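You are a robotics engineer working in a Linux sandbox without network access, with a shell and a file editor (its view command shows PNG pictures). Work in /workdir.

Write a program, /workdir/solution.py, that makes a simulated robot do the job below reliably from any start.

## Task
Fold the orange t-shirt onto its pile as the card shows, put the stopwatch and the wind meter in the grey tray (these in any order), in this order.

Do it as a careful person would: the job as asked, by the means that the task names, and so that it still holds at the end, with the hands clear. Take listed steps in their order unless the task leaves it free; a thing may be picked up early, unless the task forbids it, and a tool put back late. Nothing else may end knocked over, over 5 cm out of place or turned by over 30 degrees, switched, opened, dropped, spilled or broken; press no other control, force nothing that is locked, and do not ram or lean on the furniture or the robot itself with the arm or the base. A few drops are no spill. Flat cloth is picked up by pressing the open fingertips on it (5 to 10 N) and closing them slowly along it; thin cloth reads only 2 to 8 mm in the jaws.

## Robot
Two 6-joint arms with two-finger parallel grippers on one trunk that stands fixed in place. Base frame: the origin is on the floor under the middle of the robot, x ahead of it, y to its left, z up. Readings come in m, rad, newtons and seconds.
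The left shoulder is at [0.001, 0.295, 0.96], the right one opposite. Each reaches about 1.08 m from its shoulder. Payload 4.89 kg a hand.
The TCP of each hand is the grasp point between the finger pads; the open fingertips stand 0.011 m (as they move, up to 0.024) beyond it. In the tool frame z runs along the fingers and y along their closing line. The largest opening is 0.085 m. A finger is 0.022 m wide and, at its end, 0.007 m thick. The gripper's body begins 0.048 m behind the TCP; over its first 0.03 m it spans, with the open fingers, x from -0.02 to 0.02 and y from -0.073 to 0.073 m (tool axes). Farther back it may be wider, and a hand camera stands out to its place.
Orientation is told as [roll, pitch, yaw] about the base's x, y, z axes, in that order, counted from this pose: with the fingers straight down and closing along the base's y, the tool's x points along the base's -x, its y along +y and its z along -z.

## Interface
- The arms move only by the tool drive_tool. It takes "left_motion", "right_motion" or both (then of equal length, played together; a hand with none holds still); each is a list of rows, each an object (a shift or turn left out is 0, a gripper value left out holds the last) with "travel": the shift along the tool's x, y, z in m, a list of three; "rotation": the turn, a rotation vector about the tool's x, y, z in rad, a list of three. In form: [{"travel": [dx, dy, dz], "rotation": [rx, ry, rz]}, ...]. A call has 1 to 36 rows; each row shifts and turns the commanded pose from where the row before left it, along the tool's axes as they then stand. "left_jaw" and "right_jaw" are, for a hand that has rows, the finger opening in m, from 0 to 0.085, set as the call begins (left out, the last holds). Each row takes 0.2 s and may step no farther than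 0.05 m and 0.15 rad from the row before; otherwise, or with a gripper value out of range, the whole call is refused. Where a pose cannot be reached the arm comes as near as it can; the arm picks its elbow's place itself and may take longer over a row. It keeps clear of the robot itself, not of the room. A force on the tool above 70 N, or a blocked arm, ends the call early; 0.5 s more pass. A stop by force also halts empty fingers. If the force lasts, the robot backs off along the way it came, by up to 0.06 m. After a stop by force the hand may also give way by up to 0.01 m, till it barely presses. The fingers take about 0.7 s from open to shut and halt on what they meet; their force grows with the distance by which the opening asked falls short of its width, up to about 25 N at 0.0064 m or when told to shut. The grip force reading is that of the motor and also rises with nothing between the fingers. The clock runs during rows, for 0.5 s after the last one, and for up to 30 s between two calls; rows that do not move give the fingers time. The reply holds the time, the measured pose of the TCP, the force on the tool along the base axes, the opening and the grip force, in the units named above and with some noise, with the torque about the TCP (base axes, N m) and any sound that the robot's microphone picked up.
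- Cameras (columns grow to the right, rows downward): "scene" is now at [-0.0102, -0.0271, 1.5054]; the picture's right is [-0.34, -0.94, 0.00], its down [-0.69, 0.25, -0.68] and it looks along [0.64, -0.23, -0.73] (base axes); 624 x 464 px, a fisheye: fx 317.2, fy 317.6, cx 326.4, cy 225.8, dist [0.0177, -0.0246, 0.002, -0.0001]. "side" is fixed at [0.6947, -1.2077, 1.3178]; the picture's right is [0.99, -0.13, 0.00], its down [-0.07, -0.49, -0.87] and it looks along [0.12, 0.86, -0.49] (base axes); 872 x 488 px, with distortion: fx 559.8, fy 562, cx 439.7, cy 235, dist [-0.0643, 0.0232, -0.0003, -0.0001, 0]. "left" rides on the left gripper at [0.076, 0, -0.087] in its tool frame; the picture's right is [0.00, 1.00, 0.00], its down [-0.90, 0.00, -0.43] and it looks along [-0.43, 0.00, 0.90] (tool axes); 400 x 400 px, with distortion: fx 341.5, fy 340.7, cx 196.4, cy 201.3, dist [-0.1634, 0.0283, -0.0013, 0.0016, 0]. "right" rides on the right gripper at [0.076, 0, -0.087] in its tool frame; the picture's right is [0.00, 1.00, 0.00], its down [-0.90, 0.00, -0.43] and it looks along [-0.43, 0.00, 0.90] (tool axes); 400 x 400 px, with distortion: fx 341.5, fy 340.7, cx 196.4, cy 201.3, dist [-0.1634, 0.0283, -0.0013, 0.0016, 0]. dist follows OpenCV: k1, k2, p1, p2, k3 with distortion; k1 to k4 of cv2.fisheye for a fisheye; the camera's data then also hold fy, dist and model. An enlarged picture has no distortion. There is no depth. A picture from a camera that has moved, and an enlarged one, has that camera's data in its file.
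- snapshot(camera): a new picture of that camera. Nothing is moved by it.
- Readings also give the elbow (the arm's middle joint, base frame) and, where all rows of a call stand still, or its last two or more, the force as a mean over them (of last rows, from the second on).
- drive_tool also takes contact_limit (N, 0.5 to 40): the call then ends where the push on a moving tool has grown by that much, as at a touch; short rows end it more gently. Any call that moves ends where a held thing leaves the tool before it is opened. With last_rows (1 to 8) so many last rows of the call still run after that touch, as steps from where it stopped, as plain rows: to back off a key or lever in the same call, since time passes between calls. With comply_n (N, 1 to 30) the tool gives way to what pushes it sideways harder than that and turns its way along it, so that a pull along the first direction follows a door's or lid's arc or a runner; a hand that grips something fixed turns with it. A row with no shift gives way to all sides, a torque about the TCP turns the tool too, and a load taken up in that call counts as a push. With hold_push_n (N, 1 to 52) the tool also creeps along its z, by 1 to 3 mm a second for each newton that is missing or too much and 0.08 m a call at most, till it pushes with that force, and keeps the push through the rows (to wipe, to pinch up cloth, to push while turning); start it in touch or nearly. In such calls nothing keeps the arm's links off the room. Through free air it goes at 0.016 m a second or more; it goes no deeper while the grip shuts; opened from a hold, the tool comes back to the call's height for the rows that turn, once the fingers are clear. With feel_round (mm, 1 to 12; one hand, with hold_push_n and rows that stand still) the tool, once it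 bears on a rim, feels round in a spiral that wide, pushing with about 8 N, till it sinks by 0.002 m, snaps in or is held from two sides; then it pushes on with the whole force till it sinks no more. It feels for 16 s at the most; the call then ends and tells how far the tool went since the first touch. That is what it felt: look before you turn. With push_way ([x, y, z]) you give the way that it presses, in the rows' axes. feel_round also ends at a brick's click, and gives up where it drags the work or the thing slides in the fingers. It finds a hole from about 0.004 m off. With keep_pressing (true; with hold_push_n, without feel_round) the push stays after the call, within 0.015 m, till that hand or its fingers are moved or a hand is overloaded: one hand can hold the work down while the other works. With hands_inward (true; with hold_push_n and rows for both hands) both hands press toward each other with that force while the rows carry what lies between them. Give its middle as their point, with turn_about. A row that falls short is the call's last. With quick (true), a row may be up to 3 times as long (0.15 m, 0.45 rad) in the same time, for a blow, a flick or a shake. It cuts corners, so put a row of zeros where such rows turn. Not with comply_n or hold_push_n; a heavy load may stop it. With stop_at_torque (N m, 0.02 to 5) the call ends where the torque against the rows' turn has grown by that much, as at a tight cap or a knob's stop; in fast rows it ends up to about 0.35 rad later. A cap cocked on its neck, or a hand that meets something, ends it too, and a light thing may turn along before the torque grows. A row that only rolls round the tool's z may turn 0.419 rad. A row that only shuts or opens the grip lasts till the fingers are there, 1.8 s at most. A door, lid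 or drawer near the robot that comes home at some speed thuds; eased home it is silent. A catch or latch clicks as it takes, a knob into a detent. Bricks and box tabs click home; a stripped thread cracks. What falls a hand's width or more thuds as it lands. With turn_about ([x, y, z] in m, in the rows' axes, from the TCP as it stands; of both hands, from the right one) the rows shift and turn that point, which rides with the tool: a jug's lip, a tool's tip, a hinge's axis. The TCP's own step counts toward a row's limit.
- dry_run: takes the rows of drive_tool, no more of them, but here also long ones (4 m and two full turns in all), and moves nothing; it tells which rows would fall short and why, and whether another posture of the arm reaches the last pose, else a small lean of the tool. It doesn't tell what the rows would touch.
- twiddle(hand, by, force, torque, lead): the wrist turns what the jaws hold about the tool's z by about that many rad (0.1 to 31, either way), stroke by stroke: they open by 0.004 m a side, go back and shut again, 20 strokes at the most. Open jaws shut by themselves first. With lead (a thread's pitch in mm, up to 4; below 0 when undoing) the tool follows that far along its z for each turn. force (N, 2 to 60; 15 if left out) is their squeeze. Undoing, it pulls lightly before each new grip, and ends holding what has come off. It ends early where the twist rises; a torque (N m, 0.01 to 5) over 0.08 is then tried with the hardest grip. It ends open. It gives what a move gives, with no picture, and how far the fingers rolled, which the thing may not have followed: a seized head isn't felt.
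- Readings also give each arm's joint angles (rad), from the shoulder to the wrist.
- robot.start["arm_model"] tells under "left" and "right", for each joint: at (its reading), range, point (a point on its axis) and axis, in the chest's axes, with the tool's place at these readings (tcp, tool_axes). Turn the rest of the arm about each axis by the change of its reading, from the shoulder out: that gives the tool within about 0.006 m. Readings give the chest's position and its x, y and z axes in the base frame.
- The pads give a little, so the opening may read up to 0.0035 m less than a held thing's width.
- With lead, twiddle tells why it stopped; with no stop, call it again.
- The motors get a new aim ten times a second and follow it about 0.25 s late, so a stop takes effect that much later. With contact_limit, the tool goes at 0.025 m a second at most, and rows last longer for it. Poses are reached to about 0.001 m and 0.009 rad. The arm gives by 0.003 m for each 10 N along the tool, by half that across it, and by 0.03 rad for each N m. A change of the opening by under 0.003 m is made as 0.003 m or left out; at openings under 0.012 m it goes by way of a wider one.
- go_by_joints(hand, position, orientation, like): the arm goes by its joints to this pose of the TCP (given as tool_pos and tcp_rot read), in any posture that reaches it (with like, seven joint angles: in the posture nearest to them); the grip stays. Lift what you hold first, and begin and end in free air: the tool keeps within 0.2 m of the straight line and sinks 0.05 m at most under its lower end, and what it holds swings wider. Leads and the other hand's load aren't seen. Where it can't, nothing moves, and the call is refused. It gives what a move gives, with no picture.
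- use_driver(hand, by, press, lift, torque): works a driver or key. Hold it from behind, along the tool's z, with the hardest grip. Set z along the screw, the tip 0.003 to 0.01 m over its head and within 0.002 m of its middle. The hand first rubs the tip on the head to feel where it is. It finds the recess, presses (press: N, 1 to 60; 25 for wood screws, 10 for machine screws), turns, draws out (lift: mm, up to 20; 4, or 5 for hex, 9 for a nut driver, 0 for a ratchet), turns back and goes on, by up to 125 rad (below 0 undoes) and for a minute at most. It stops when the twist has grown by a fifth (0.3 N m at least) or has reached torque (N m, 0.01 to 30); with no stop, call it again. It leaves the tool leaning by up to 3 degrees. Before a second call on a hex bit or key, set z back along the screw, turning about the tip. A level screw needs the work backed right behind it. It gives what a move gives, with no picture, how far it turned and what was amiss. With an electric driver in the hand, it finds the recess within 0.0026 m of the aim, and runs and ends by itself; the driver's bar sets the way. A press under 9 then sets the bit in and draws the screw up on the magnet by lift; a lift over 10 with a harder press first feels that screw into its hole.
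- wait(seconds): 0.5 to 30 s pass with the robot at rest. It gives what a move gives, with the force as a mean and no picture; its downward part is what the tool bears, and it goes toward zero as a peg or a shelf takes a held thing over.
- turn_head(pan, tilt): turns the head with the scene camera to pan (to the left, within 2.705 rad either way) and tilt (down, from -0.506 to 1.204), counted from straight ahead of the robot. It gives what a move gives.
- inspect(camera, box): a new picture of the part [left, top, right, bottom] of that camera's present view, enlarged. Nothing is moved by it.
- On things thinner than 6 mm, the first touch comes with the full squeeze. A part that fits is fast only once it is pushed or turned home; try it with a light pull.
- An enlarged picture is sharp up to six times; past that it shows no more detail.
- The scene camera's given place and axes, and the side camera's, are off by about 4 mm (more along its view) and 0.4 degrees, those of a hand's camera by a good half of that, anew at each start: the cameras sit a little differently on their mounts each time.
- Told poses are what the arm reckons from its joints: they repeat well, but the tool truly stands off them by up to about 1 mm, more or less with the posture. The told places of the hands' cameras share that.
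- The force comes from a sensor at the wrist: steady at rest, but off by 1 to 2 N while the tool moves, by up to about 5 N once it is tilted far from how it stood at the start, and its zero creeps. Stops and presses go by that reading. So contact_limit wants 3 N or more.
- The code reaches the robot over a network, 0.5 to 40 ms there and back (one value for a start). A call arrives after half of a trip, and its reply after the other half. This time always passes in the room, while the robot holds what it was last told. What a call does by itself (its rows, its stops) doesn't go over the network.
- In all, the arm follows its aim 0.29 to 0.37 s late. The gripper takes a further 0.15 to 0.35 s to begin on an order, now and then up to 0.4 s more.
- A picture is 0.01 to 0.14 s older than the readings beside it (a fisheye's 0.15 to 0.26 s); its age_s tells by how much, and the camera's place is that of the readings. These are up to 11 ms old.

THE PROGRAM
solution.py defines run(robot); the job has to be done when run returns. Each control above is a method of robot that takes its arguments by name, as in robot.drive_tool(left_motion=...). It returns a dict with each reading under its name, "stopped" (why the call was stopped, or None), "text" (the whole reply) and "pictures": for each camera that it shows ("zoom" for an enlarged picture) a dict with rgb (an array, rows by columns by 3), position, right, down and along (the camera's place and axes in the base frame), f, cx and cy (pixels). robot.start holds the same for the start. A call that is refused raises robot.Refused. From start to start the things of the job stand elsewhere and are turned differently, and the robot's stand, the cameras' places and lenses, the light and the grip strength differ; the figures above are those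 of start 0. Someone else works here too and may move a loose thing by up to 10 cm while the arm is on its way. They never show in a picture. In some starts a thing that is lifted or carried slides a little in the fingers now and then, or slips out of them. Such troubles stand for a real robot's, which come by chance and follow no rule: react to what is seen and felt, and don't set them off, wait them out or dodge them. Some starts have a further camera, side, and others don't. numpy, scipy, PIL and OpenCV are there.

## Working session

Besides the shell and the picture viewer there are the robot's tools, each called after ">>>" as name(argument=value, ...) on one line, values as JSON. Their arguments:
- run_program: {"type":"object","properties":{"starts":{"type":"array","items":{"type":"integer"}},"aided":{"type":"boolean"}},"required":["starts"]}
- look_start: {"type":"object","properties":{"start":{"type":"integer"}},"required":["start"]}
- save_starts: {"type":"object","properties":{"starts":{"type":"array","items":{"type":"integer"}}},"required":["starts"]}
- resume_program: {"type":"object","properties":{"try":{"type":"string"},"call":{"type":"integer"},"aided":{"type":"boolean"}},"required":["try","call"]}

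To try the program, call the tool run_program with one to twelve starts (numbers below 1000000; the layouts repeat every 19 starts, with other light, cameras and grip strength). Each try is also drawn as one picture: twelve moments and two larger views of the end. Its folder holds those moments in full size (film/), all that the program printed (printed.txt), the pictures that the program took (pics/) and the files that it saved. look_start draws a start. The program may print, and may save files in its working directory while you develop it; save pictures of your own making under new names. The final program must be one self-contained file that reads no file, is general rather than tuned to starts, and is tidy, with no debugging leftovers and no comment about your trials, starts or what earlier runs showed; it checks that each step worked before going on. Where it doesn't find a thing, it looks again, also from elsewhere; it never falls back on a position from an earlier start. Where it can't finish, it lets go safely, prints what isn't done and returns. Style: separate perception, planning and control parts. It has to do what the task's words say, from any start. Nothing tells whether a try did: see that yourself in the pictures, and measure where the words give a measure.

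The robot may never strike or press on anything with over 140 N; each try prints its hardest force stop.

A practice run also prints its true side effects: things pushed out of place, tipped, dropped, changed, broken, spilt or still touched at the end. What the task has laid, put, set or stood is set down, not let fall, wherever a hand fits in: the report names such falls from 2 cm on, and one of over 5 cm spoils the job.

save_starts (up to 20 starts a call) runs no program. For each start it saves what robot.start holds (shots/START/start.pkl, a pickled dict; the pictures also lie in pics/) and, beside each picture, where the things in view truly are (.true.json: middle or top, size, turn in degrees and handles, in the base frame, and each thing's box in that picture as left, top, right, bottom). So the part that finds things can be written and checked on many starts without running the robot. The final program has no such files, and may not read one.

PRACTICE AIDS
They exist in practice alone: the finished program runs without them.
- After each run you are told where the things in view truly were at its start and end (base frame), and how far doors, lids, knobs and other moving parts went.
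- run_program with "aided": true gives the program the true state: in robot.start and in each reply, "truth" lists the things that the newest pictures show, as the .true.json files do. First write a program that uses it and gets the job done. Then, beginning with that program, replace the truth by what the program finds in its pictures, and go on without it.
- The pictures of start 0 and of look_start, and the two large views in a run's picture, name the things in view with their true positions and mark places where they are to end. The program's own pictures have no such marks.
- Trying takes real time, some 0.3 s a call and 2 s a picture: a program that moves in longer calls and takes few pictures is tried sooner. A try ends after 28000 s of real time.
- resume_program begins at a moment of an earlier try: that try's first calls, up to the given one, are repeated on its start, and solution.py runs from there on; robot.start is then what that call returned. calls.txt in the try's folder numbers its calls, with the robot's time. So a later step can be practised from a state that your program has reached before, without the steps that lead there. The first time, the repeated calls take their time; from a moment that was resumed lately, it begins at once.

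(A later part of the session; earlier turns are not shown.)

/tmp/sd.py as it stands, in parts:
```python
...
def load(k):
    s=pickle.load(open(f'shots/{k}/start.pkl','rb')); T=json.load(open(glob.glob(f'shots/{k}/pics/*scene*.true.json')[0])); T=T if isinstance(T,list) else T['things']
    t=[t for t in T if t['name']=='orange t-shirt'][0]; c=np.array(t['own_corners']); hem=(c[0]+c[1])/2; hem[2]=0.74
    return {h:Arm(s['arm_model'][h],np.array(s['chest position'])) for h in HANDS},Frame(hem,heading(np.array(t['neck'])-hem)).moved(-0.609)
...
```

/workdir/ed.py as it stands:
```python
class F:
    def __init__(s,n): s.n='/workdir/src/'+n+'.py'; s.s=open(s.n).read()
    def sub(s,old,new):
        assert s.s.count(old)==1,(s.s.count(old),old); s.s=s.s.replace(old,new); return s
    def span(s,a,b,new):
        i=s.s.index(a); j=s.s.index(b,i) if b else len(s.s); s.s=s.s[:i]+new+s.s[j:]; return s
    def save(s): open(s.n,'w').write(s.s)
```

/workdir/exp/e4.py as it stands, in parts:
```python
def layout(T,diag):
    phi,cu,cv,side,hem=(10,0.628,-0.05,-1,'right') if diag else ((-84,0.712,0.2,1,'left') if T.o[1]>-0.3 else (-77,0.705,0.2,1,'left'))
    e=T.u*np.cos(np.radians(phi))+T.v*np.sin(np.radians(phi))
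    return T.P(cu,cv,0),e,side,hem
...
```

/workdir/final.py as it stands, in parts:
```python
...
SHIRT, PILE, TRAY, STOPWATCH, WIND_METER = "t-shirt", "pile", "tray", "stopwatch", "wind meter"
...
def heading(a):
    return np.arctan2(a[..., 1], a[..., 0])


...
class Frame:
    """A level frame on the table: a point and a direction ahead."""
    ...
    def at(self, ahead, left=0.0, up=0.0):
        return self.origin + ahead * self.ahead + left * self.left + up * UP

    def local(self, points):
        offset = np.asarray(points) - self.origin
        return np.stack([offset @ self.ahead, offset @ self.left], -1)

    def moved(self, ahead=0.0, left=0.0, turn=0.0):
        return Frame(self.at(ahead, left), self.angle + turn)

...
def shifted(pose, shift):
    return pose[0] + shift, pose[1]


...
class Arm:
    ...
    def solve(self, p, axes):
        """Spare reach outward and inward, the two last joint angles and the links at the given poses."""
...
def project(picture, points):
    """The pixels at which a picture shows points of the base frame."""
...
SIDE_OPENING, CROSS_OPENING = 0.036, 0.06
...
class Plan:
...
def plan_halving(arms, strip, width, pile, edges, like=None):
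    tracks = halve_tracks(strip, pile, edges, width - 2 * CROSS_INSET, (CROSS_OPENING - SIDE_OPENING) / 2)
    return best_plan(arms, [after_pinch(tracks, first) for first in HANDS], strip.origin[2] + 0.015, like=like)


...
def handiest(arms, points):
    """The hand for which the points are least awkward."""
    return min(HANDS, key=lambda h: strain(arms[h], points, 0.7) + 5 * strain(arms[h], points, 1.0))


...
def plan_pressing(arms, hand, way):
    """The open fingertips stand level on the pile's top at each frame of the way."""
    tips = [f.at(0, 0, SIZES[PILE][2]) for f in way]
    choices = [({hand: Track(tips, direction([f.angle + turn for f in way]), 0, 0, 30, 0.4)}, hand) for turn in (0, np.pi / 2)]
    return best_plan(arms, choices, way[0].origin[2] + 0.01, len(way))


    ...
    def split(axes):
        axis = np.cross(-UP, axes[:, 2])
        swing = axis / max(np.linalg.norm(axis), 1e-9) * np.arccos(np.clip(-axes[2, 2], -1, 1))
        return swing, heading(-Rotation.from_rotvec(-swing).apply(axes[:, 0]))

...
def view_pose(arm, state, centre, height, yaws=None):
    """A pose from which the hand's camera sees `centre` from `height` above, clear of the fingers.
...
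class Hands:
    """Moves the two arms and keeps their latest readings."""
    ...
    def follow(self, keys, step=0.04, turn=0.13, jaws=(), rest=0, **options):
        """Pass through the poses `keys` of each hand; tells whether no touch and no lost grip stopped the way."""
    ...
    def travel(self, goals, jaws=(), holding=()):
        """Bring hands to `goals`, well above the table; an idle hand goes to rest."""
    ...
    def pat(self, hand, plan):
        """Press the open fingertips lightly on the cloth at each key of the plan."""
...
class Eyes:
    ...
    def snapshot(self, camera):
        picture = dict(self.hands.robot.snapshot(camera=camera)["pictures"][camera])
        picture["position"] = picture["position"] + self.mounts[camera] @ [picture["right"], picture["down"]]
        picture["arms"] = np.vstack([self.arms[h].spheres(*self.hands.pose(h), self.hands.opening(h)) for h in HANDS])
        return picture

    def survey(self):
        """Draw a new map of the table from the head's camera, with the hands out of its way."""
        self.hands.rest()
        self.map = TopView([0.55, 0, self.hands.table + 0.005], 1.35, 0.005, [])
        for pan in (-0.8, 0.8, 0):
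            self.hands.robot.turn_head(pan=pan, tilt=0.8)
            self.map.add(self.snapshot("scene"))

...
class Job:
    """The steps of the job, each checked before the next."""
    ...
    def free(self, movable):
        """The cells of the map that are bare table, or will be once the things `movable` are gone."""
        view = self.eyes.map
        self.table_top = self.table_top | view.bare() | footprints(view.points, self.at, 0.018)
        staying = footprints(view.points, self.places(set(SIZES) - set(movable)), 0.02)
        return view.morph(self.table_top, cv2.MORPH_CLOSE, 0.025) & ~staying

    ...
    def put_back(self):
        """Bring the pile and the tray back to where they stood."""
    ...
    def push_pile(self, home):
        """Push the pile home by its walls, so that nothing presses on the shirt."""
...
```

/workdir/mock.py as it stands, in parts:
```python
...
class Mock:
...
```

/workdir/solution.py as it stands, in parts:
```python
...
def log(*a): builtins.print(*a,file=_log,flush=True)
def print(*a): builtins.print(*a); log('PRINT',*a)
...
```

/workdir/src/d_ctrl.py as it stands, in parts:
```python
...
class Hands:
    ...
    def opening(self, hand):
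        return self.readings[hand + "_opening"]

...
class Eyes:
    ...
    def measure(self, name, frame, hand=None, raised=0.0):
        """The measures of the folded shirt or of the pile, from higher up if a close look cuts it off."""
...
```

View /tmp/s.png

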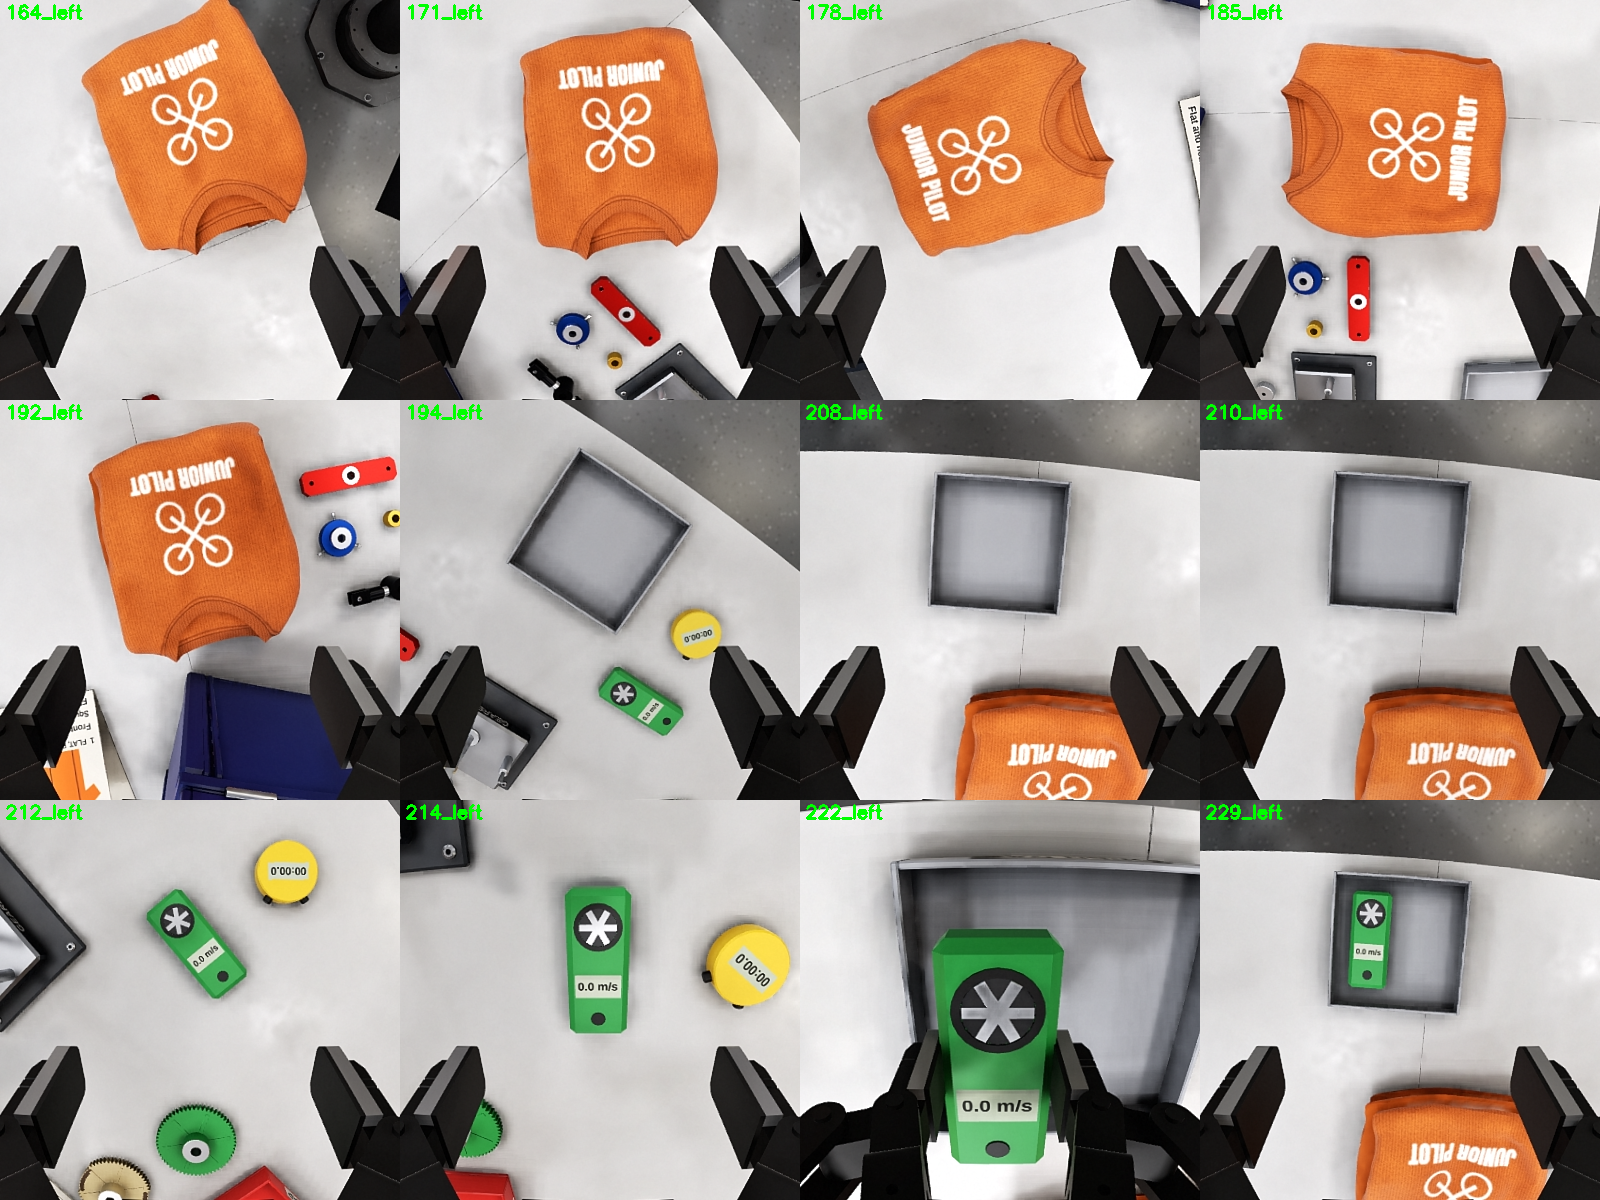

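```bash
cd /workdir && PYTHONPATH=. python3 - <<'E'
from ed import F
f=F('d_ctrl')
f.sub('''            missed = [h for h in poses if not -0.0013 < self.opening(h) - thickness < 0.007]
''','''            least = thickness - 0.0007 if force else thickness / 2      # a thinner pinch has missed a layer
            missed = [h for h in poses if not least < self.opening(h) < thickness + 0.007]
''')
f.save()
f=F('c_plan')
f.sub('''SIDE_OPENING, CROSS_OPENING''','''SLEEVE_BULGE = 0.003             # how far the sleeves shift the folded shirt's middle away from the pinched side
SIDE_OPENING, CROSS_OPENING''')
f.save()
f=F('e_job')
f.sub('''            plan = plan_halving(self.arms, strip, width, pile.moved(-shear / 2 - creep, 0, -twist), layout.edges, layout.halving)
''','''            target = pile.moved(-shear / 2 - creep, layout.side * SLEEVE_BULGE, -twist)
            plan = plan_halving(self.arms, strip, width, target, layout.edges, layout.halving)
''')
f.save()
E
cat mk.sh; cat exp/e17.py; sed -n '160,196p' runs/036_start163/calls.txt; grep -n -A12 "^FOLD  \[0.689" runs/036_start163/log.txt | cut -c1-250
```

```text
cd /workdir; cat src/a_geom.py src/b_see.py src/c_plan.py src/d_ctrl.py src/e_job.py > final.py
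if [ "$1" = final ]; then cp final.py solution.py; else cat final.py src/z_dev.py $1 > solution.py; fi

_AM={'left': {'at': [0.39078, 0.26529, 0.0, 1.55264, 1.81846, 1.57132, 0.38991], 'range': [[-2.96706, 2.96706], [-1.65806, 1.95477], [0.0, 0.0], [0.03491, 2.86234], [-1.15192, 4.76475], [-2.96706, 2.96706], [-3.05433, 3.05433]], 'point': [[0.06, 0.42, 0.0], [0.0074, 0.2924, 0.0], [0.0074, 0.2924, 0.0], [0.1604, 0.3711, 0.4101], [0.5118, 0.2263, 0.3142], [0.4635, 0.1089, 0.3142], [0.556, 0.0708, 0.2142]], 'axis': [[0.0, 0.0, -1.0], [0.3809, 0.9246, 0.0], [0.0, 0.0, 0.0], [0.3809, 0.9246, 0.0], [-0.3809, -0.9246, 0.0], [0.9246, -0.3809, 0.0004], [-0.0005, -0.0003, 1.0]], 'slides': [False, False, False, False, False, False, False], 'tcp': [0.556, 0.0709, 0.0722], 'tool_axes': [[-1.0, 0.0008, -0.0005], [0.0008, 1.0, 0.0003], [0.0005, 0.0003, -1.0]]}, 'right': {'at': [-0.48642, -0.09442, 0.0, 2.05792, 1.96454, 1.57149, -0.48712], 'range': [[-2.96706, 2.96706], [-1.65806, 1.95477], [0.0, 0.0], [0.03491, 2.86234], [-1.15192, 4.76475], [-2.96706, 2.96706], [-3.05433, 3.05433]], 'point': [[0.06, -0.42, 0.0], [0.1245, -0.298, 0.0], [0.1245, -0.298, 0.0], [0.0279, -0.3951, 0.4231], [0.348, -0.5644, 0.2731], [0.4074, -0.4521, 0.2731], [0.4958, -0.4989, 0.1732]], 'axis': [[0.0, 0.0, 1.0], [0.4674, 0.884, 0.0], [0.0, 0.0, 0.0], [0.4674, 0.884, 0.0], [-0.4674, -0.884, 0.0], [-0.884, 0.4674, -0.001], [0.0005, -0.001, -1.0]], 'slides': [False, False, False, False, False, False, False], 'tcp': [0.4959, -0.4991, 0.0311], 'tool_axes': [[-1.0, -0.0008, -0.0005], [-0.0008, 1.0, -0.001], [0.0005, -0.001, -1.0]]}}

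_i=Hands.__init__
def init(self,robot):
    robot.start['arm_model']=_AM
    _i(self,robot); self.table=0.74
Hands.__init__=init

def tz(tag,H):
    _truth(H.readings); t=_T.get('cloth'); log('TZ',tag,t and (round(t['top_z']-0.781,3),t['centre'],[round(c[2]-0.781,3) for c in t['corners']+t['own_corners']]))
def do(self):
    H,E=self.hands,self.eyes
    E.map=TopView([0.55,0,0.745],1.35,0.02,[])
    c=np.array([0.79,0.18,0.74]); pile=Frame(c,0)
    v=E.look(PILE,c,'left',raised=0.017); pile=measure_fold(v,0)[0]; pile.origin[2]=0.74
    def prof(tag):
        axes=grip_frame(pile.ahead,0,0.95); eye=pile.at(-0.33,0,0.10)
        H.travel({'left':(eye-axes@CAMERA_PLACE,axes)})
        p=E.snapshot('left'); cv2.imwrite('x_%s.png'%tag,p['rgb'][::-1,::-1,::-1])
    axes=grip_frame(pile.ahead); op=0.06
    for k,(a,l) in enumerate(((0.04,0.045),(0.04,-0.045),(-0.105,0.05),(-0.105,-0.05),(-0.07,0.05),(-0.07,-0.05),(-0.02,0.05),(-0.02,-0.05),(0.085,0.05),(0.085,-0.05))):
        pose=standing(pile.at(a,l,0.041+0.012),axes,op)
        if k==0: H.travel({'left':shifted(pose,0.045*UP)},{'left':op})
        else: H.follow({'left':[shifted(pose,0.045*UP)]})
        H.follow({'left':[pose]},0.015); H.set_jaws({'left':op},4,hold_push_n=12); log('PAT',a,l,'tip %.4f'%(H.tip('left')[2]-0.781))
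        H.follow({'left':[shifted(pose,0.045*UP)]},0.02,rest=2); tz((a,l),H)
    measure_fold(E.look(PILE,pile.origin,'left',raised=0.017),pile.angle)
    H.robot.inspect(camera='scene',box=[200,100,400,260])
Job.do=do
160 480.8 s snapshot
161 487.2 s drive_tool
162 489.2 s drive_tool
163 491.1 s drive_tool
164 492.8 s drive_tool
165 496.3 s drive_tool
166 499.2 s drive_tool
167 500.3 s drive_tool
168 501.6 s drive_tool
169 502.6 s drive_tool
170 503.9 s drive_tool
171 504.9 s drive_tool
172 508.3 s drive_tool
173 508.3 s snapshot
174 514.9 s drive_tool
175 514.9 s snapshot
176 523.0 s drive_tool
177 523.0 s snapshot
178 526.5 s drive_tool
179 526.5 s snapshot
180 527.9 s drive_tool
181 529.8 s drive_tool
182 531.5 s drive_tool
183 535.1 s drive_tool
184 538.8 s drive_tool
185 540.5 s drive_tool
186 540.5 s snapshot
187 541.7 s drive_tool
188 544.4 s drive_tool
189 545.4 s drive_tool
190 546.7 s drive_tool
191 548.0 s drive_tool
192 551.3 s drive_tool
193 551.3 s snapshot
194 557.6 s drive_tool
195 557.6 s snapshot
196 562.7 s drive_tool
150:FOLD  [0.689, 0.214, 85] L 0.250 W 0.204 out 0.009 m_29
151-TRUE  top 0.042 [-24.   7.] [[54, 39, 8], [42, -38, 12], [38, 38, 21], [39, 4, 7], [106, 11, 2]]
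152-PUSH  wall 0.0 off 0.085 to [0.795, 0.408, 38] slack -0.000
153-travel<push t=380.0 r=1270 |l [0.493, 0.41, 0.85] F[0.3, 0.0, 1.4] op 0.0847 g 0 |r [0.212, -0.812, 1.16] F[0.1, 0.2, 0.2] op 0.0851 g 0 
154-feel<push t=384.5 r=1275 |l [0.493, 0.411, 0.757] F[0.3, -0.1, 1.0] op 0.0847 g 0 
155-push<push_pile t=397.2 r=1454 |l [0.303, 0.636, 0.758] F[0.6, -2.0, 1.2] op 0.0847 g 0 
156-push<push_pile t=398.7 r=1463 |l [0.3, 0.61, 0.85] F[0.4, 0.0, 0.5] op 0.0847 g 0 
157-travel<picture_of t=402.0 r=1466 |l [0.364, 0.807, 1.076] F[0.5, -0.4, 1.2] op 0.0847 g 0 |r [0.212, -0.811, 1.161] F[0.5, -0.2, -0.1] op 0.0851 g 0 
158-FOUND pile [0.777, 0.426, 53] err [-4.  2.] -4 top [0.779, 0.421, 57] low [0.775, 0.428, 56] m_30
159-TRUE  top 0.052 [-7.  8.] [[72, 35, 8], [57, -42, 12], [57, 35, 20], [54, 1, 8], [124, 3, -2]]
160-PUSH  wall -1.6 off 0.085 to [0.881, 0.225, 1] slack 0.066
161-travel<push t=407.7 r=1478 |l [0.191, 0.786, 0.85] F[0.0, -0.8, 1.5] op 0.0847 g 0 |r [0.212, -0.811, 1.161] F[-0.2, -0.3, 0.2] op 0.0851 g 0 
162-feel<push t=412.2 r=1483 |l [0.19, 0.788, 0.757] F[0.3, -0.4, 1.7] op 0.0847 g 0 
```

```bash
cd /workdir && awk '$2>360 && $2<410' runs/036_start163/calls.txt; sed -n '140,152p' runs/036_start163/log.txt | cut -c1-200; grep -n "SPOT\|FOUND\|TABLE" runs/036_start163/log.txt | cut -c1-120 | head -60; ls -la runs/036_start163/pics.pkl; cat mock.py | head -30
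```

```text
124 361.4 s drive_tool
125 362.5 s drive_tool
126 364.5 s drive_tool
127 365.6 s drive_tool
128 366.9 s drive_tool
129 368.4 s drive_tool
130 370.4 s drive_tool
131 371.7 s drive_tool
132 372.9 s drive_tool
133 376.3 s drive_tool
134 376.3 s snapshot
135 380.0 s drive_tool
136 384.5 s drive_tool
137 397.2 s drive_tool
138 398.7 s drive_tool
139 402.0 s drive_tool
140 402.0 s snapshot
141 407.7 s drive_tool
travel<pat t=361.4 r=1093 |l [0.373, 0.558, 0.86] F[0.6, 0.1, 1.1] op 0.0599 g 0 |r [0.211, -0.81, 1.161] F[0.2, 0.0, -0.2] op 0.0851 g 0 
pat<fold_onto_pile t=362.5 r=1097 |l [0.374, 0.558, 0.834] F[0.8, 0.1, 1.5] op 0.0599 g 0 
feel<pat t=364.5 r=1127 |l [0.373, 0.558, 0.812] F[0.5, -0.3, 3.8] op 0.0599 g 0 [('stopped', "stopped in row 8 (left hand): the force on the tool changed by as much as was asked; the commanded pose n
feel<pat t=365.6 r=1163 |l [0.374, 0.558, 0.811] F[-0.1, -0.6, 6.0] op 0.0599 g 1 [('stopped', "stopped in row 3 (left hand): the force on the tool changed by as much as was asked; the commanded pose 
pat<fold_onto_pile t=366.9 r=1190 |l [0.372, 0.558, 0.858] F[0.2, -0.5, 0.6] op 0.0599 g 0 
pat<fold_onto_pile t=368.4 r=1197 |l [0.438, 0.612, 0.834] F[0.2, 0.0, 1.3] op 0.0599 g 0 
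feel<pat t=370.4 r=1227 |l [0.438, 0.611, 0.81] F[0.3, -0.1, 4.2] op 0.0599 g 0 [('stopped', "stopped in row 7 (left hand): the force on the tool changed by as much as was asked; the commanded pose no
feel<pat t=371.7 r=1247 |l [0.438, 0.612, 0.809] F[-0.1, -0.6, 5.6] op 0.0599 g 1 [('stopped', "stopped in row 3 (left hand): the force on the tool changed by as much as was asked; the commanded pose 
pat<fold_onto_pile t=372.9 r=1261 |l [0.437, 0.612, 0.858] F[0.1, -0.2, 0.7] op 0.0599 g 0 
travel<picture_of t=376.3 r=1265 |l [0.409, 0.601, 1.077] F[0.6, -0.3, 1.1] op 0.0847 g 0 |r [0.212, -0.811, 1.16] F[-0.2, 0.2, -0.1] op 0.0851 g 0 
FOLD  [0.689, 0.214, 85] L 0.250 W 0.204 out 0.009 m_29
TRUE  top 0.042 [-24.   7.] [[54, 39, 8], [42, -38, 12], [38, 38, 21], [39, 4, 7], [106, 11, 2]]
PUSH  wall 0.0 off 0.085 to [0.795, 0.408, 38] slack -0.000
5:FOUND t-shirt [0.854, -0.0, 0]  m_01
8:FOUND stopwatch [0.855, -0.405, 74] err [1. 2.] 8 m_02
11:FOUND wind meter [0.762, -0.367, 88] err [2. 2.] 0 m_03
16:FOUND pile [0.967, 0.406, 0] err [-1.  1.] -1 top [0.967, 0.404, 1] low [0.976, 0.409, -1] m_04
19:FOUND tray [0.681, 0.321, 0] err [0. 1.] 0 m_05
20:SPOT  [0.754, 0.523, 0]
25:TABLE 0.7398
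28:FOUND tray [0.679, 0.318, 0] err [ 0. -3.] 0 m_07
29:FOUND tray [0.681, 0.322, 0] err [-1.  2.] 0 m_08
34:FOUND wind meter [0.761, -0.368, 89] err [2. 0.] 1 m_09
35:FOUND wind meter [0.757, -0.364, 89] err [-4.  0.] 1 m_10
40:SPOT  [0.694, 0.788, 0]
42:FOUND tray [0.68, 0.32, 0] err [ 0. -1.] 0 m_12
56:FOUND tray [0.693, 0.789, 0] err [ 0. -1.] 0 m_13
57:SPOT  [0.817, 0.933, 88]
59:FOUND wind meter [0.759, -0.367, 88] err [-0. -0.] 0 m_15
62:FOUND wind meter [0.761, -0.369, 88] err [ 2. -1.] 0 m_16
77:FOUND wind meter [0.818, 0.933, 89] err [0. 0.] -0 m_17
79:FOUND tray [0.694, 0.79, 0] err [0. 0.] 0 m_18
80:SPOT  [0.715, 0.937, 74]
82:FOUND stopwatch [0.853, -0.406, 73] err [ 1. -0.] 7 m_20
85:FOUND stopwatch [0.854, -0.406, 58] err [ 1. -0.] -8 m_21
100:FOUND stopwatch [0.715, 0.936, 50] err [ 0. -2.] -1 m_22
102:FOUND tray [0.694, 0.79, 0] err [0. 0.] 0 m_23
104:FOUND t-shirt [0.853, -0.002, 0]  m_24
118:FOUND pile [0.965, 0.404, 0] err [-1. -2.] -1 top [0.967, 0.404, 1] low [0.976, 0.409, -1] m_26
126:FOUND pile [0.695, 0.224, 85] err [ 1. -1.] -2 top [0.695, 0.226, 87] low [0.694, 0.235, 85] m_27
158:FOUND pile [0.777, 0.426, 53] err [-4.  2.] -4 top [0.779, 0.421, 57] low [0.775, 0.428, 56] m_30
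166:FOUND pile [0.873, 0.219, 1] err [ 6. -1.] -4 top [0.869, 0.224, 5] low [0.877, 0.233, 4] m_31
174:FOUND pile [0.878, 0.394, -2] err [-1.  8.] -3 top [0.872, 0.387, 1] low [0.879, 0.391, 1] m_32
182:FOUND pile [0.966, 0.401, -1] err [ 0. 10.] -4 top [0.959, 0.394, 3] low [0.966, 0.399, 2] m_33
185:FOUND tray [0.693, 0.789, 0] err [ 0. -1.] 0 m_34
199:FOUND tray [0.68, 0.32, 0] err [ 0. -1.] 0 m_35
201:FOUND tray [0.68, 0.32, 0] err [ 0. -1.] 0 m_36
203:FOUND wind meter [0.818, 0.933, 89] err [ 1. -0.] -0 m_37
206:FOUND wind meter [0.818, 0.931, 89] err [ 2. -1.] -0 m_38
221:FOUND tray [0.68, 0.32, 0] err [ 0. -1.] 0 m_41
223:FOUND wind meter [0.678, 0.289, 0] err [ 1. -1.] 0 m_42
225:FOUND stopwatch [0.715, 0.936, 50] err [-0. -1.] -1 m_43
228:FOUND stopwatch [0.714, 0.934, 48] err [ 0. -3.] -3 m_44
242:FOUND tray [0.681, 0.32, 0] err [1. 0.] 0 m_47
244:FOUND wind meter [0.679, 0.29, 0] err [1. 0.] 0 m_48
246:FOUND stopwatch [0.681, 0.347, 117] err [1. 0.] 27 m_49
-rw-r--r-- 1 agent agent 24020427 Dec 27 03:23 runs/036_start163/pics.pkl
"""kinematic stand-in for the robot, to catch program errors before a slow run"""
import pickle,json,sys,numpy as np,glob
from scipy.spatial.transform import Rotation as Rot
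R0=np.diag([-1.,1.,-1.])
class Mock:
    class Refused(Exception): pass
    def __init__(s,k):
        s.start=pickle.load(open(f'/workdir/shots/{k}/start.pkl','rb')); s.st=dict(s.start)
        s.start['truth']=[t for f in glob.glob(f'/workdir/shots/{k}/pics/*.true.json') for t in json.load(open(f))['things']]
    def drive_tool(s,**a):
        n=0
        for h in('left','right'):
            rows=a.get(h+'_motion')
            if not rows: continue
            n=len(rows); assert n<=36
            p=np.array(s.st[h+'_tool_pos']);R=Rot.from_euler('xyz',s.st[h+'_tcp_rot']).as_matrix()@R0
            for r in rows:
                t=np.array(r.get('travel',[0,0,0.]));w=np.array(r.get('rotation',[0,0,0.])); k=3 if a.get('quick') else 1
                assert np.linalg.norm(t)<=0.05*k and np.linalg.norm(w)<=0.15*k,(t,w)
                p=p+R@t;R=R@Rot.from_rotvec(w).as_matrix()
            s.st[h+'_tool_pos']=p.round(4).tolist();s.st[h+'_tcp_rot']=Rot.from_matrix(R@R0).as_euler('xyz').round(3).tolist()
            if h+'_jaw' in a: s.st[h+'_opening']=max(a[h+'_jaw'],0.004)
        s.st['time_s']+=0.5+0.2*n
        return dict(s.st)
    def snapshot(s,camera): return dict(s.st,truth=s.start['truth'])
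    def inspect(s,camera,box): return dict(s.st,truth=s.start['truth'])
if __name__=='__main__':
    import os; os.makedirs('/tmp/m',exist_ok=True); os.chdir('/tmp/m')
    g={}; exec(compile(open('/workdir/solution.py').read(),'solution.py','exec'),g)
    for k in sys.argv[1:]: g['run'](Mock(int(k)))
```

```bash
cd /workdir && export OMP_NUM_THREADS=1 OPENBLAS_NUM_THREADS=1 && python3 - <<'E'
import sys; sys.path.insert(0,'.')
from mock import *
exec(open('final.py').read())
s=Mock(11); th={t['name']:t for t in s.start['truth'] if 'centre' in t}; t=th['orange t-shirt']; c=np.array(t['own_corners']); hem=(c[0]+c[1])/2; hem[2]=0.74
U=Frame(hem,heading(np.array(t['neck'])-hem)).moved(-0.609); print(U.origin,U.angle)
am=open('exp/e17.py').read().split('\n')[1]
open('exp/head.py','w').write('\n'+am+'''
_i=Hands.__init__
def init(self,robot):
    robot.start['arm_model']=_AM
    _i(self,robot); self.table=0.74
Hands.__init__=init
def stereo(job,tag,hand='left'):
    H,E=job.hands,job.eyes; pile=job.at[PILE]; pics=[]
    top=pile.at(0,0,0.06); arm=H.arms[hand]
    _,pose=view_pose(arm,arm.solve(*H.pose(hand)),top,0.33,pile.angle+np.radians([0,90,180,270]))
    H.travel({hand:shifted(pose,-0.04*pose[1][:,1])})
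    for d in (-0.04,0,0.04):
        H.follow({hand:[shifted(pose,d*pose[1][:,1])]},rest=2); pics.append(E.snapshot(hand))
    pickle.dump((pics,pile.origin,pile.angle),open('st_%s.pkl'%tag,'wb')); t=_T.get('cloth'); log('STEREO',tag,t and round(t['top_z']-0.781,3))
''')
open('exp/e18.py','w').write(open('exp/head.py').read()+'''
U=Frame(%r,%r); _U.append(U)
def do(self):
    H,E=self.hands,self.eyes
    E.mounts['left']+=[-0.0011,0.0025]
    self.at={PILE:U.moved(0.694,0.225,np.radians(85)),TRAY:U.moved(0.693,0.789),WIND_METER:U.moved(0.818,0.933,1.55),STOPWATCH:U.moved(0.715,0.936)}
    self.packet=0.017
    stereo(self,'laid')
    E.survey(); self.free(())
    view=E.map; u,v=np.moveaxis(U.local(view.points),-1,0)
    self.table_top|=(u>0.6)&(u<1.08)&(v>-0.2)&(v<0.52)
    p=Hands.push; n=[0]
    def push(s,hand,plan):
        p(s,hand,plan); n[0]+=1
    Hands.push=push
    see=Job.see
    def see2(s,name,hand=None):
        r=see(s,name,hand)
        if n[0]==1: stereo(s,'push1')
        return r
    Job.see=see2
    self.push_pile(U.moved(0.965,0.404,0))
    stereo(self,'home')
    pile=self.at[PILE]
    H.pat('left',plan_pressing(self.arms,'left',[pile.moved(-0.09,left) for left in (0.055,-0.055)]))
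    self.see(PILE,'left'); stereo(self,'patted')
Job.do=do
''' % (U.origin.round(4).tolist(),round(U.angle,4)))
E
PYTHONPATH=. python3 - <<'E'
from ed import F
f=F('c_plan')
f.sub("frames[-1:] * 2], 0, 0.22, 30, 3)","frames[-1:] * 2], 0, 0.42, 30, 3)")
f.save()
E
sh mk.sh exp/e18.py; python3 -c "compile(open('solution.py').read(),'s','exec')"
```

```text
[ 0.09237197 -0.09162803  0.74      ] 0.7853981633974484
```

```bash
cd /workdir && PYTHONPATH=. python3 - <<'E'
from ed import F
f=F('c_plan')
f.sub("np.clip(offset, -0.045, 0.045), 0.0055","np.clip(offset, -0.045, 0.045), 0.0075")
f.save()
E
sh mk.sh exp/e18.py
```

```text
(no output)
```

>>> resume_program(try="036_start163", call=134, aided=true)

```text
start 163: the program ran to its end; ended at 576 s after 84 calls; force stops 0; side effects: none; picture: runs/037_start163/film.png
truly, at the start (base frame, m): orange t-shirt middle [0.706, 0.523, 0.742], its own corners (two of the hem, then the upper outer ends) [[0.394, 0.468, 0.742], [0.652, 0.21, 0.743], [0.99, 0.418, 0.743], [0.602, 0.806, 0.743]], the middle of its top edge [0.865, 0.681, 0.742], 100% lying open; stopwatch middle [0.982, 0.229, 0.749], turned 21.0 degrees; grey tray top [0.347, 0.62, 0.744], turned -45.0 degrees; wind meter middle [0.889, 0.19, 0.749], turned -137.0 degrees; spare servo pack middle [0.445, -0.361, 0.74], turned 39.0 degrees; open day tray middle [0.347, 0.62, 0.752], turned -45.0 degrees; spare receiver pack middle [0.537, -0.269, 0.74], turned 50.0 degrees
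truly, at the end (base frame, m): orange t-shirt middle [0.486, 0.866, 0.795], its own corners (two of the hem, then the upper outer ends) [[0.524, 0.942, 0.788], [0.566, 0.877, 0.792], [0.513, 0.932, 0.801], [0.535, 0.905, 0.789]], the middle of its top edge [0.582, 0.957, 0.777], 28% lying open; stopwatch middle [-0.064, 1.081, 0.749], turned 6.0 degrees; grey tray top [0.024, 0.961, 0.744], turned -45.0 degrees; wind meter middle [0.01, 1.15, 0.749], turned -136.0 degrees; blue tool box lid middle [0.685, 1.116, 1.01], turned to -0.0 degrees (shut 0.0, open 100.0); folded orange t-shirt middle [0.493, 0.868, 0.771], turned -43.0 degrees; folded orange t-shirt middle [0.497, 0.87, 0.75], turned -44.0 degrees; swash plate middle [0.382, 1.025, 0.749], turned -45.0 degrees; blue tool box middle [0.692, 1.119, 0.855], turned 110.0 degrees; bearing block middle [0.311, 0.997, 0.746], turned -45.0 degrees; rotor head middle [0.396, 1.131, 0.755], turned -45.0 degrees; shaft collar middle [0.322, 1.078, 0.747], turned -45.0 degrees; blue tool box latch middle [0.747, 1.23, 0.977], turned to -0.0 degrees (shut 0.0, open 80.0)
truly, parts that move: blue tool box lid turns from 0 (shut) to 100 (open) degrees: -0 at the start, -0 to -0 on the way, -0 at the end; blue tool box latch turns from 0 (shut) to 80 (open) degrees: -0 at the start, -0 to -0 on the way, -0 at the end
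```

```bash
cd /workdir; grep -E "^(STEREO|TRUE|PUSH|FOUND|Trace|PRINT)" runs/037_start163/log.txt | cut -c1-200; cat > /tmp/st.py <<'E'
import sys,pickle,glob; exec(open('/workdir/final.py').read())
def height(f):
    pics,o,a=pickle.load(open(f,'rb')); F=Frame(o,a); s=np.arange(-0.16,0.16,0.001)
    X,Y=np.meshgrid(-s,-s,indexing='ij'); zs=np.arange(0.74,0.85,0.001); C=[]
    G=[cv2.GaussianBlur(p['rgb'].astype('f4').mean(-1),(0,0),0.6) for p in pics]; G=[g-cv2.GaussianBlur(g,(0,0),6) for g in G]
    for z in zs:
        P=F.at(X[...,None],Y[...,None]); P[...,2]=z
        I=[cv2.remap(g,*[c.astype('f4') for c in project(p,P)],cv2.INTER_CUBIC) for g,p in zip(G,pics)]
        B=lambda a:cv2.GaussianBlur(a,(0,0),5)
        C.append(sum(B(I[i]*I[j])/np.sqrt(B(I[i]**2)*B(I[j]**2)+1e-3) for i,j in((0,1),(1,2),(0,2))))
    C=np.array(C); h=zs[C.argmax(0)]-0.781; q=C.max(0)/3
    P=F.at(X[...,None],Y[...,None]); P[...,2]=0.805
    rgb=cv2.remap(pics[1]['rgb'],*[c.astype('f4') for c in project(pics[1],P)],cv2.INTER_LINEAR)
    return h,q,rgb
rows=[]
for f in sys.argv[1:]:
    h,q,rgb=height(f); im=cv2.applyColorMap((h/0.05*255).clip(0,255).astype('u1'),cv2.COLORMAP_JET); im[q<0.4]=0
    for i in range(40,300,30):
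        for j in range(70,270,36): cv2.putText(im,'%d'%round(1000*np.median(h[i-3:i+4,j-3:j+4])),(j-9,i+4),0,0.4,(0,0,0),1)
    rows.append(np.vstack([im,rgb[...,::-1]]))
cv2.imwrite('/tmp/s.png',cv2.resize(np.hstack(rows),None,fx=1.3,fy=1.3))
E
cd runs/037_start163 && python3 /tmp/st.py st_laid.pkl st_push1.pkl st_home.pkl st_patted.pkl
```

```text
STEREO laid 0.042
PUSH  wall 0.0 off 0.081 to [0.8, 0.417, 37] slack -0.000
FOUND pile [0.776, 0.443, 61] err [-4.  2.] -3 top [0.777, 0.438, 64] low [0.771, 0.445, 63] m_01
TRUE  top 0.050 [-8.  6.] [[70, 35, 8], [57, -42, 12], [56, 35, 20], [54, 1, 7], [124, 5, -2]]
STEREO push1 0.05
PUSH  wall -1.6 off 0.085 to [0.908, 0.224, 2] slack 0.021
FOUND pile [0.898, 0.213, 1] err [ 9. -3.] -5 top [0.894, 0.221, 6] low [0.902, 0.231, 4] m_02
TRUE  top 0.049 [-9. -7.] [[71, 19, 7], [54, -57, 11], [57, 20, 20], [53, -14, 8], [125, -12, -1]]
PUSH  wall 1.6 off 0.003 to [0.896, 0.403, 0] slack 0.054
FOUND pile None  m_03
TRUE  top 0.049 [-7.  2.] [[73, 27, 7], [55, -49, 11], [58, 28, 20], [54, -6, 8], [126, -5, -3]]
FOUND pile [0.901, 0.275, -3] err [5. 2.] -6 top [0.896, 0.277, 3] low [0.902, 0.278, 3] m_04
TRUE  top 0.049 [-7.  2.] [[73, 27, 7], [55, -49, 11], [58, 28, 20], [54, -6, 8], [126, -5, -3]]
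PUSH  wall 1.6 off -0.003 to [0.906, 0.397, -2] slack 0.054
FOUND pile [0.91, 0.388, -4] err [4. 3.] -6 top [0.905, 0.389, 2] low [0.909, 0.39, 1] m_05
TRUE  top 0.049 [-8.  2.] [[73, 27, 7], [55, -49, 11], [58, 28, 20], [54, -6, 8], [125, -5, -2]]
PUSH  wall 0.0 off -0.029 to [0.964, 0.393, 0] slack -0.000
FOUND pile [0.965, 0.378, -7] err [5. 4.] -6 top [0.959, 0.38, -1] low [0.962, 0.378, -2] m_06
TRUE  top 0.049 [-5.  2.] [[75, 27, 7], [57, -49, 11], [61, 29, 20], [56, -5, 8], [127, -4, -4]]
PUSH  wall 1.6 off -0.085 to [0.967, 0.402, -2] slack 0.054
FOUND pile [0.969, 0.395, -4] err [5. 5.] -6 top [0.962, 0.395, 2] low [0.966, 0.394, 1] m_07
TRUE  top 0.049 [-6.  3.] [[75, 28, 7], [57, -48, 11], [60, 29, 20], [56, -5, 8], [126, -5, -5]]
STEREO home 0.049
FOUND pile [0.966, 0.396, -3] err [3. 3.] -5 top [0.962, 0.395, 2] low [0.966, 0.394, 1] m_08
TRUE  top 0.040 [-6.  4.] [[75, 28, 7], [56, -47, 11], [60, 29, 20], [56, -5, 8], [126, -4, -4]]
STEREO patted 0.04
```

View /tmp/s.png

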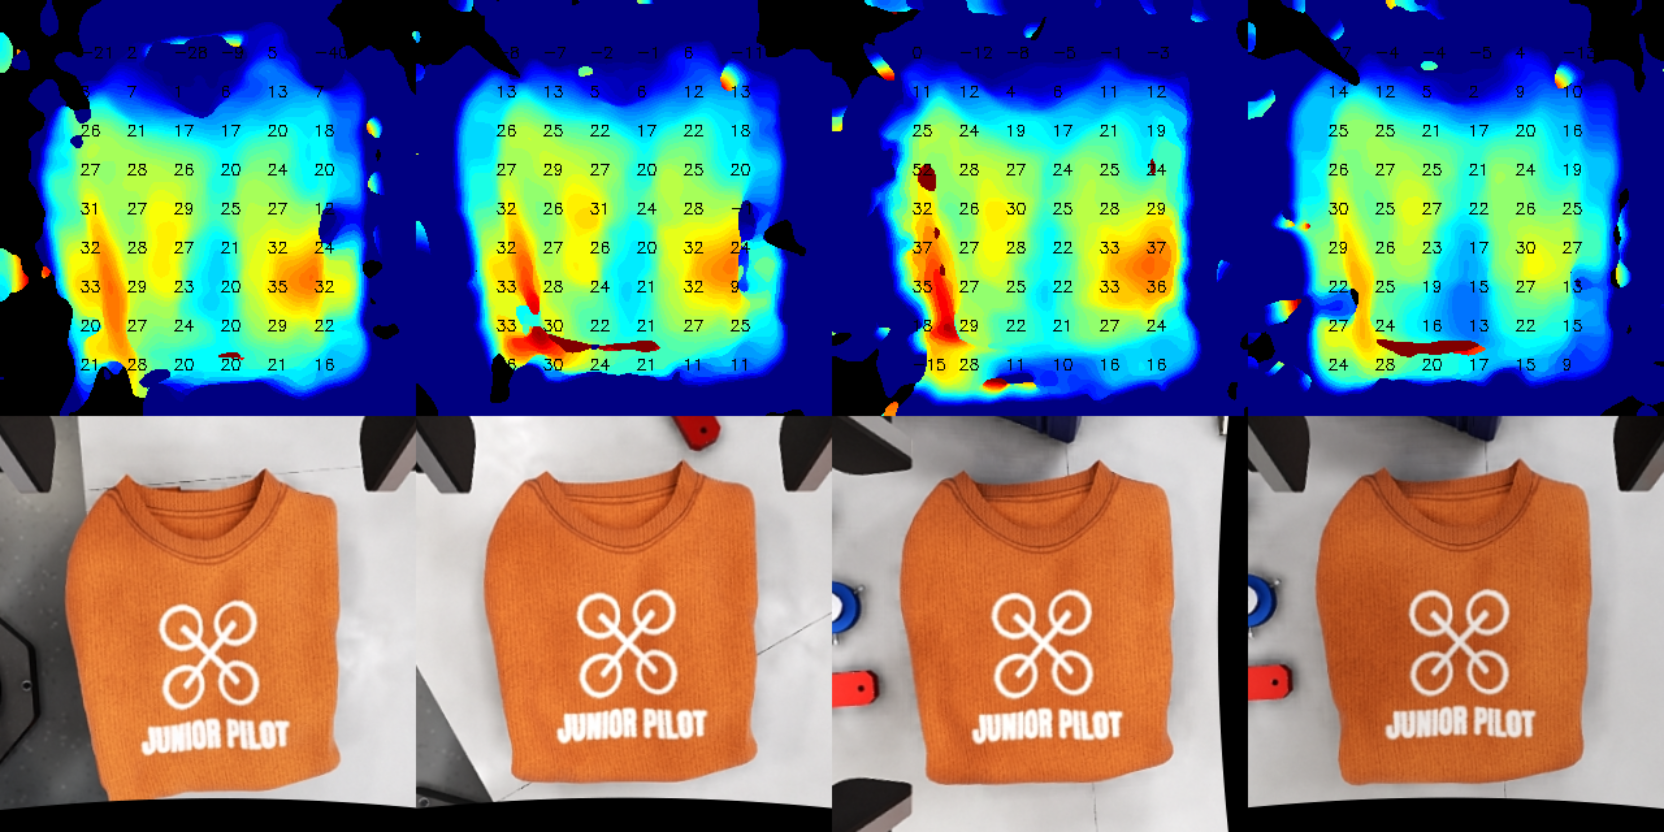

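```bash
cd /workdir && export OMP_NUM_THREADS=1 OPENBLAS_NUM_THREADS=1 && PYTHONPATH=. python3 - <<'E'
from ed import F
f=F('c_plan')
f.sub("frames[-1:] * 2], 0, 0.42, 30, 3)","frames[-1:] * 2], 0, 0.22, 30, 3)")
f.sub("np.clip(offset, -0.045, 0.045), 0.0075","np.clip(offset, -0.045, 0.045), 0.0055")
f.save()
f=F('e_job')
f.sub('''        self.undone.pop(0)
        self.put_back()
        self.stow()
''','''        self.undone.pop(0)
        self.put_back()
        self.pat_flat()
        self.stow()
''')
f.sub('''onto the pile; pat it flat over the sleeves and measure it."""''','''onto the pile, and measure it."""''')
f.sub('''        hand = handiest(self.arms, [pile.origin])
        self.hands.pat(hand, plan_pressing(self.arms, hand, [pile.moved(0.03, left) for left in (0.042, -0.042)]))
        frame, length, width, excess = self.eyes.measure(PILE, pile, hand, self.packet)
''','''        frame, length, width, excess = self.eyes.measure(PILE, pile, handiest(self.arms, [pile.origin]), self.packet)
''')
f.sub('''    def stow(self):
''','''    def pat_flat(self):
        """Pat the shirt down along both sides, where the sleeves and the corners of the fold stand up."""
        hand = handiest(self.arms, [self.at[PILE].origin])
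        pile = self.see(PILE, hand)
        spots = [pile.moved(ahead, left) for left in (0.048, -0.048) for ahead in (0.03, -0.035, -0.09)]
        self.hands.pat(hand, plan_pressing(self.arms, hand, spots))
        self.see(PILE, hand)

    def stow(self):
''')
f.save()
E
sh mk.sh; for p in "0 11" "6 13" "3 8"; do for k in $p; do (SLIP=0.2 python3 mock4.py $k | tail -1) & done; wait; done; grep -E "MOUNT|WARN|PRINT S|Trace|plan_pressing" /tmp/m/{0,11,6,13,3,8}/log.txt
```

```text
WORLD 0 {'pile': ([0.973, 0.411, 1], [0.974, 0.411, 2]), 'tray': ([0.741, 0.351, -16], [0.741, 0.351, -16]), 'stopwatch': ([0.81, -0.224, 32], [0.739, 0.321, 121]), 'wind meter': ([0.798, -0.448, -162], [0.744, 0.381, 164])} t 401 cpu 92
WORLD 11 {'pile': ([0.976, 0.412, 1], [0.977, 0.412, 0]), 'tray': ([0.689, 0.327, 0], [0.689, 0.327, 0]), 'stopwatch': ([0.861, -0.399, 66], [0.685, 0.353, 64]), 'wind meter': ([0.767, -0.36, -92], [0.678, 0.287, 176])} t 545 cpu 107
WORLD 6 {'pile': ([0.974, 0.41, 1], [0.975, 0.413, -2]), 'tray': ([0.718, 0.33, 2], [0.718, 0.33, 2]), 'stopwatch': ([0.825, -0.267, 36], [0.72, 0.293, 92]), 'wind meter': ([0.696, -0.265, -178], [0.712, 0.359, -178])} t 354 cpu 80
WORLD 13 {'pile': ([0.977, 0.41, 1], [0.978, 0.409, 2]), 'tray': ([0.701, 0.314, 2], [0.701, 0.314, 2]), 'stopwatch': ([0.83, -0.232, -20], [0.71, 0.356, -72]), 'wind meter': ([0.891, -0.337, 85], [0.697, 0.285, 2])} t 502 cpu 88
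WORLD 3 {'pile': ([0.973, 0.411, 1], [0.976, 0.408, 1]), 'tray': ([0.712, 0.347, 18], [0.712, 0.347, 18]), 'stopwatch': ([0.837, -0.259, 26], [0.717, 0.311, 104]), 'wind meter': ([0.898, -0.416, -160], [0.695, 0.376, -167])} t 393 cpu 77
WORLD 8 {'pile': ([0.976, 0.412, 1], [0.976, 0.411, 1]), 'tray': ([0.726, 0.359, -4], [0.726, 0.359, -4]), 'stopwatch': ([0.757, -0.246, -1], [0.734, 0.391, 113]), 'wind meter': ([0.712, -0.356, 146], [0.719, 0.33, 176])} t 495 cpu 81
/tmp/m/0/log.txt:MOUNT left [ 4.3 -6.1]
/tmp/m/0/log.txt:MOUNT right [-4.9  2. ]
/tmp/m/0/log.txt:plan plan_pressing cost 0.01 slack -0.000 {'left': 1} left cpu 0.1
/tmp/m/0/log.txt:plan plan_pressing cost 0.04 slack -0.000 {'left': 1} left cpu 0.1
/tmp/m/11/log.txt:MOUNT left [ 4.2 -6.3]
/tmp/m/11/log.txt:MOUNT right [-5.  2.]
/tmp/m/11/log.txt:plan plan_pressing cost 0.00 slack 0.044 {'left': 1} left cpu 0.0
/tmp/m/11/log.txt:plan plan_pressing cost 0.00 slack 0.044 {'left': 1} left cpu 0.0
/tmp/m/6/log.txt:MOUNT left [ 3.8 -6.2]
/tmp/m/6/log.txt:MOUNT right [-4.9  2.1]
/tmp/m/6/log.txt:plan plan_pressing cost 0.02 slack -0.000 {'left': 1} left cpu 0.1
/tmp/m/6/log.txt:plan plan_pressing cost 0.51 slack -0.002 {'left': 1} left cpu 0.1
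/tmp/m/13/log.txt:MOUNT left [ 3.9 -5.9]
/tmp/m/13/log.txt:MOUNT right [-5.   2.2]
/tmp/m/13/log.txt:plan plan_pressing cost 0.00 slack 0.044 {'left': 1} left cpu 0.0
/tmp/m/13/log.txt:plan plan_pressing cost 0.00 slack 0.044 {'left': 1} left cpu 0.0
/tmp/m/3/log.txt:MOUNT left [ 4.1 -6.2]
/tmp/m/3/log.txt:MOUNT right [-5.1  2.3]
/tmp/m/3/log.txt:plan plan_pressing cost 0.01 slack -0.000 {'left': 1} left cpu 0.1
/tmp/m/3/log.txt:plan plan_pressing cost 0.04 slack -0.000 {'left': 1} left cpu 0.1
/tmp/m/8/log.txt:MOUNT left [ 4.  -5.7]
/tmp/m/8/log.txt:MOUNT right [-5.   2.1]
/tmp/m/8/log.txt:plan plan_pressing cost 0.00 slack 0.044 {'left': 1} left cpu 0.0
/tmp/m/8/log.txt:plan plan_pressing cost 0.00 slack 0.044 {'left': 1} left cpu 0.0
```

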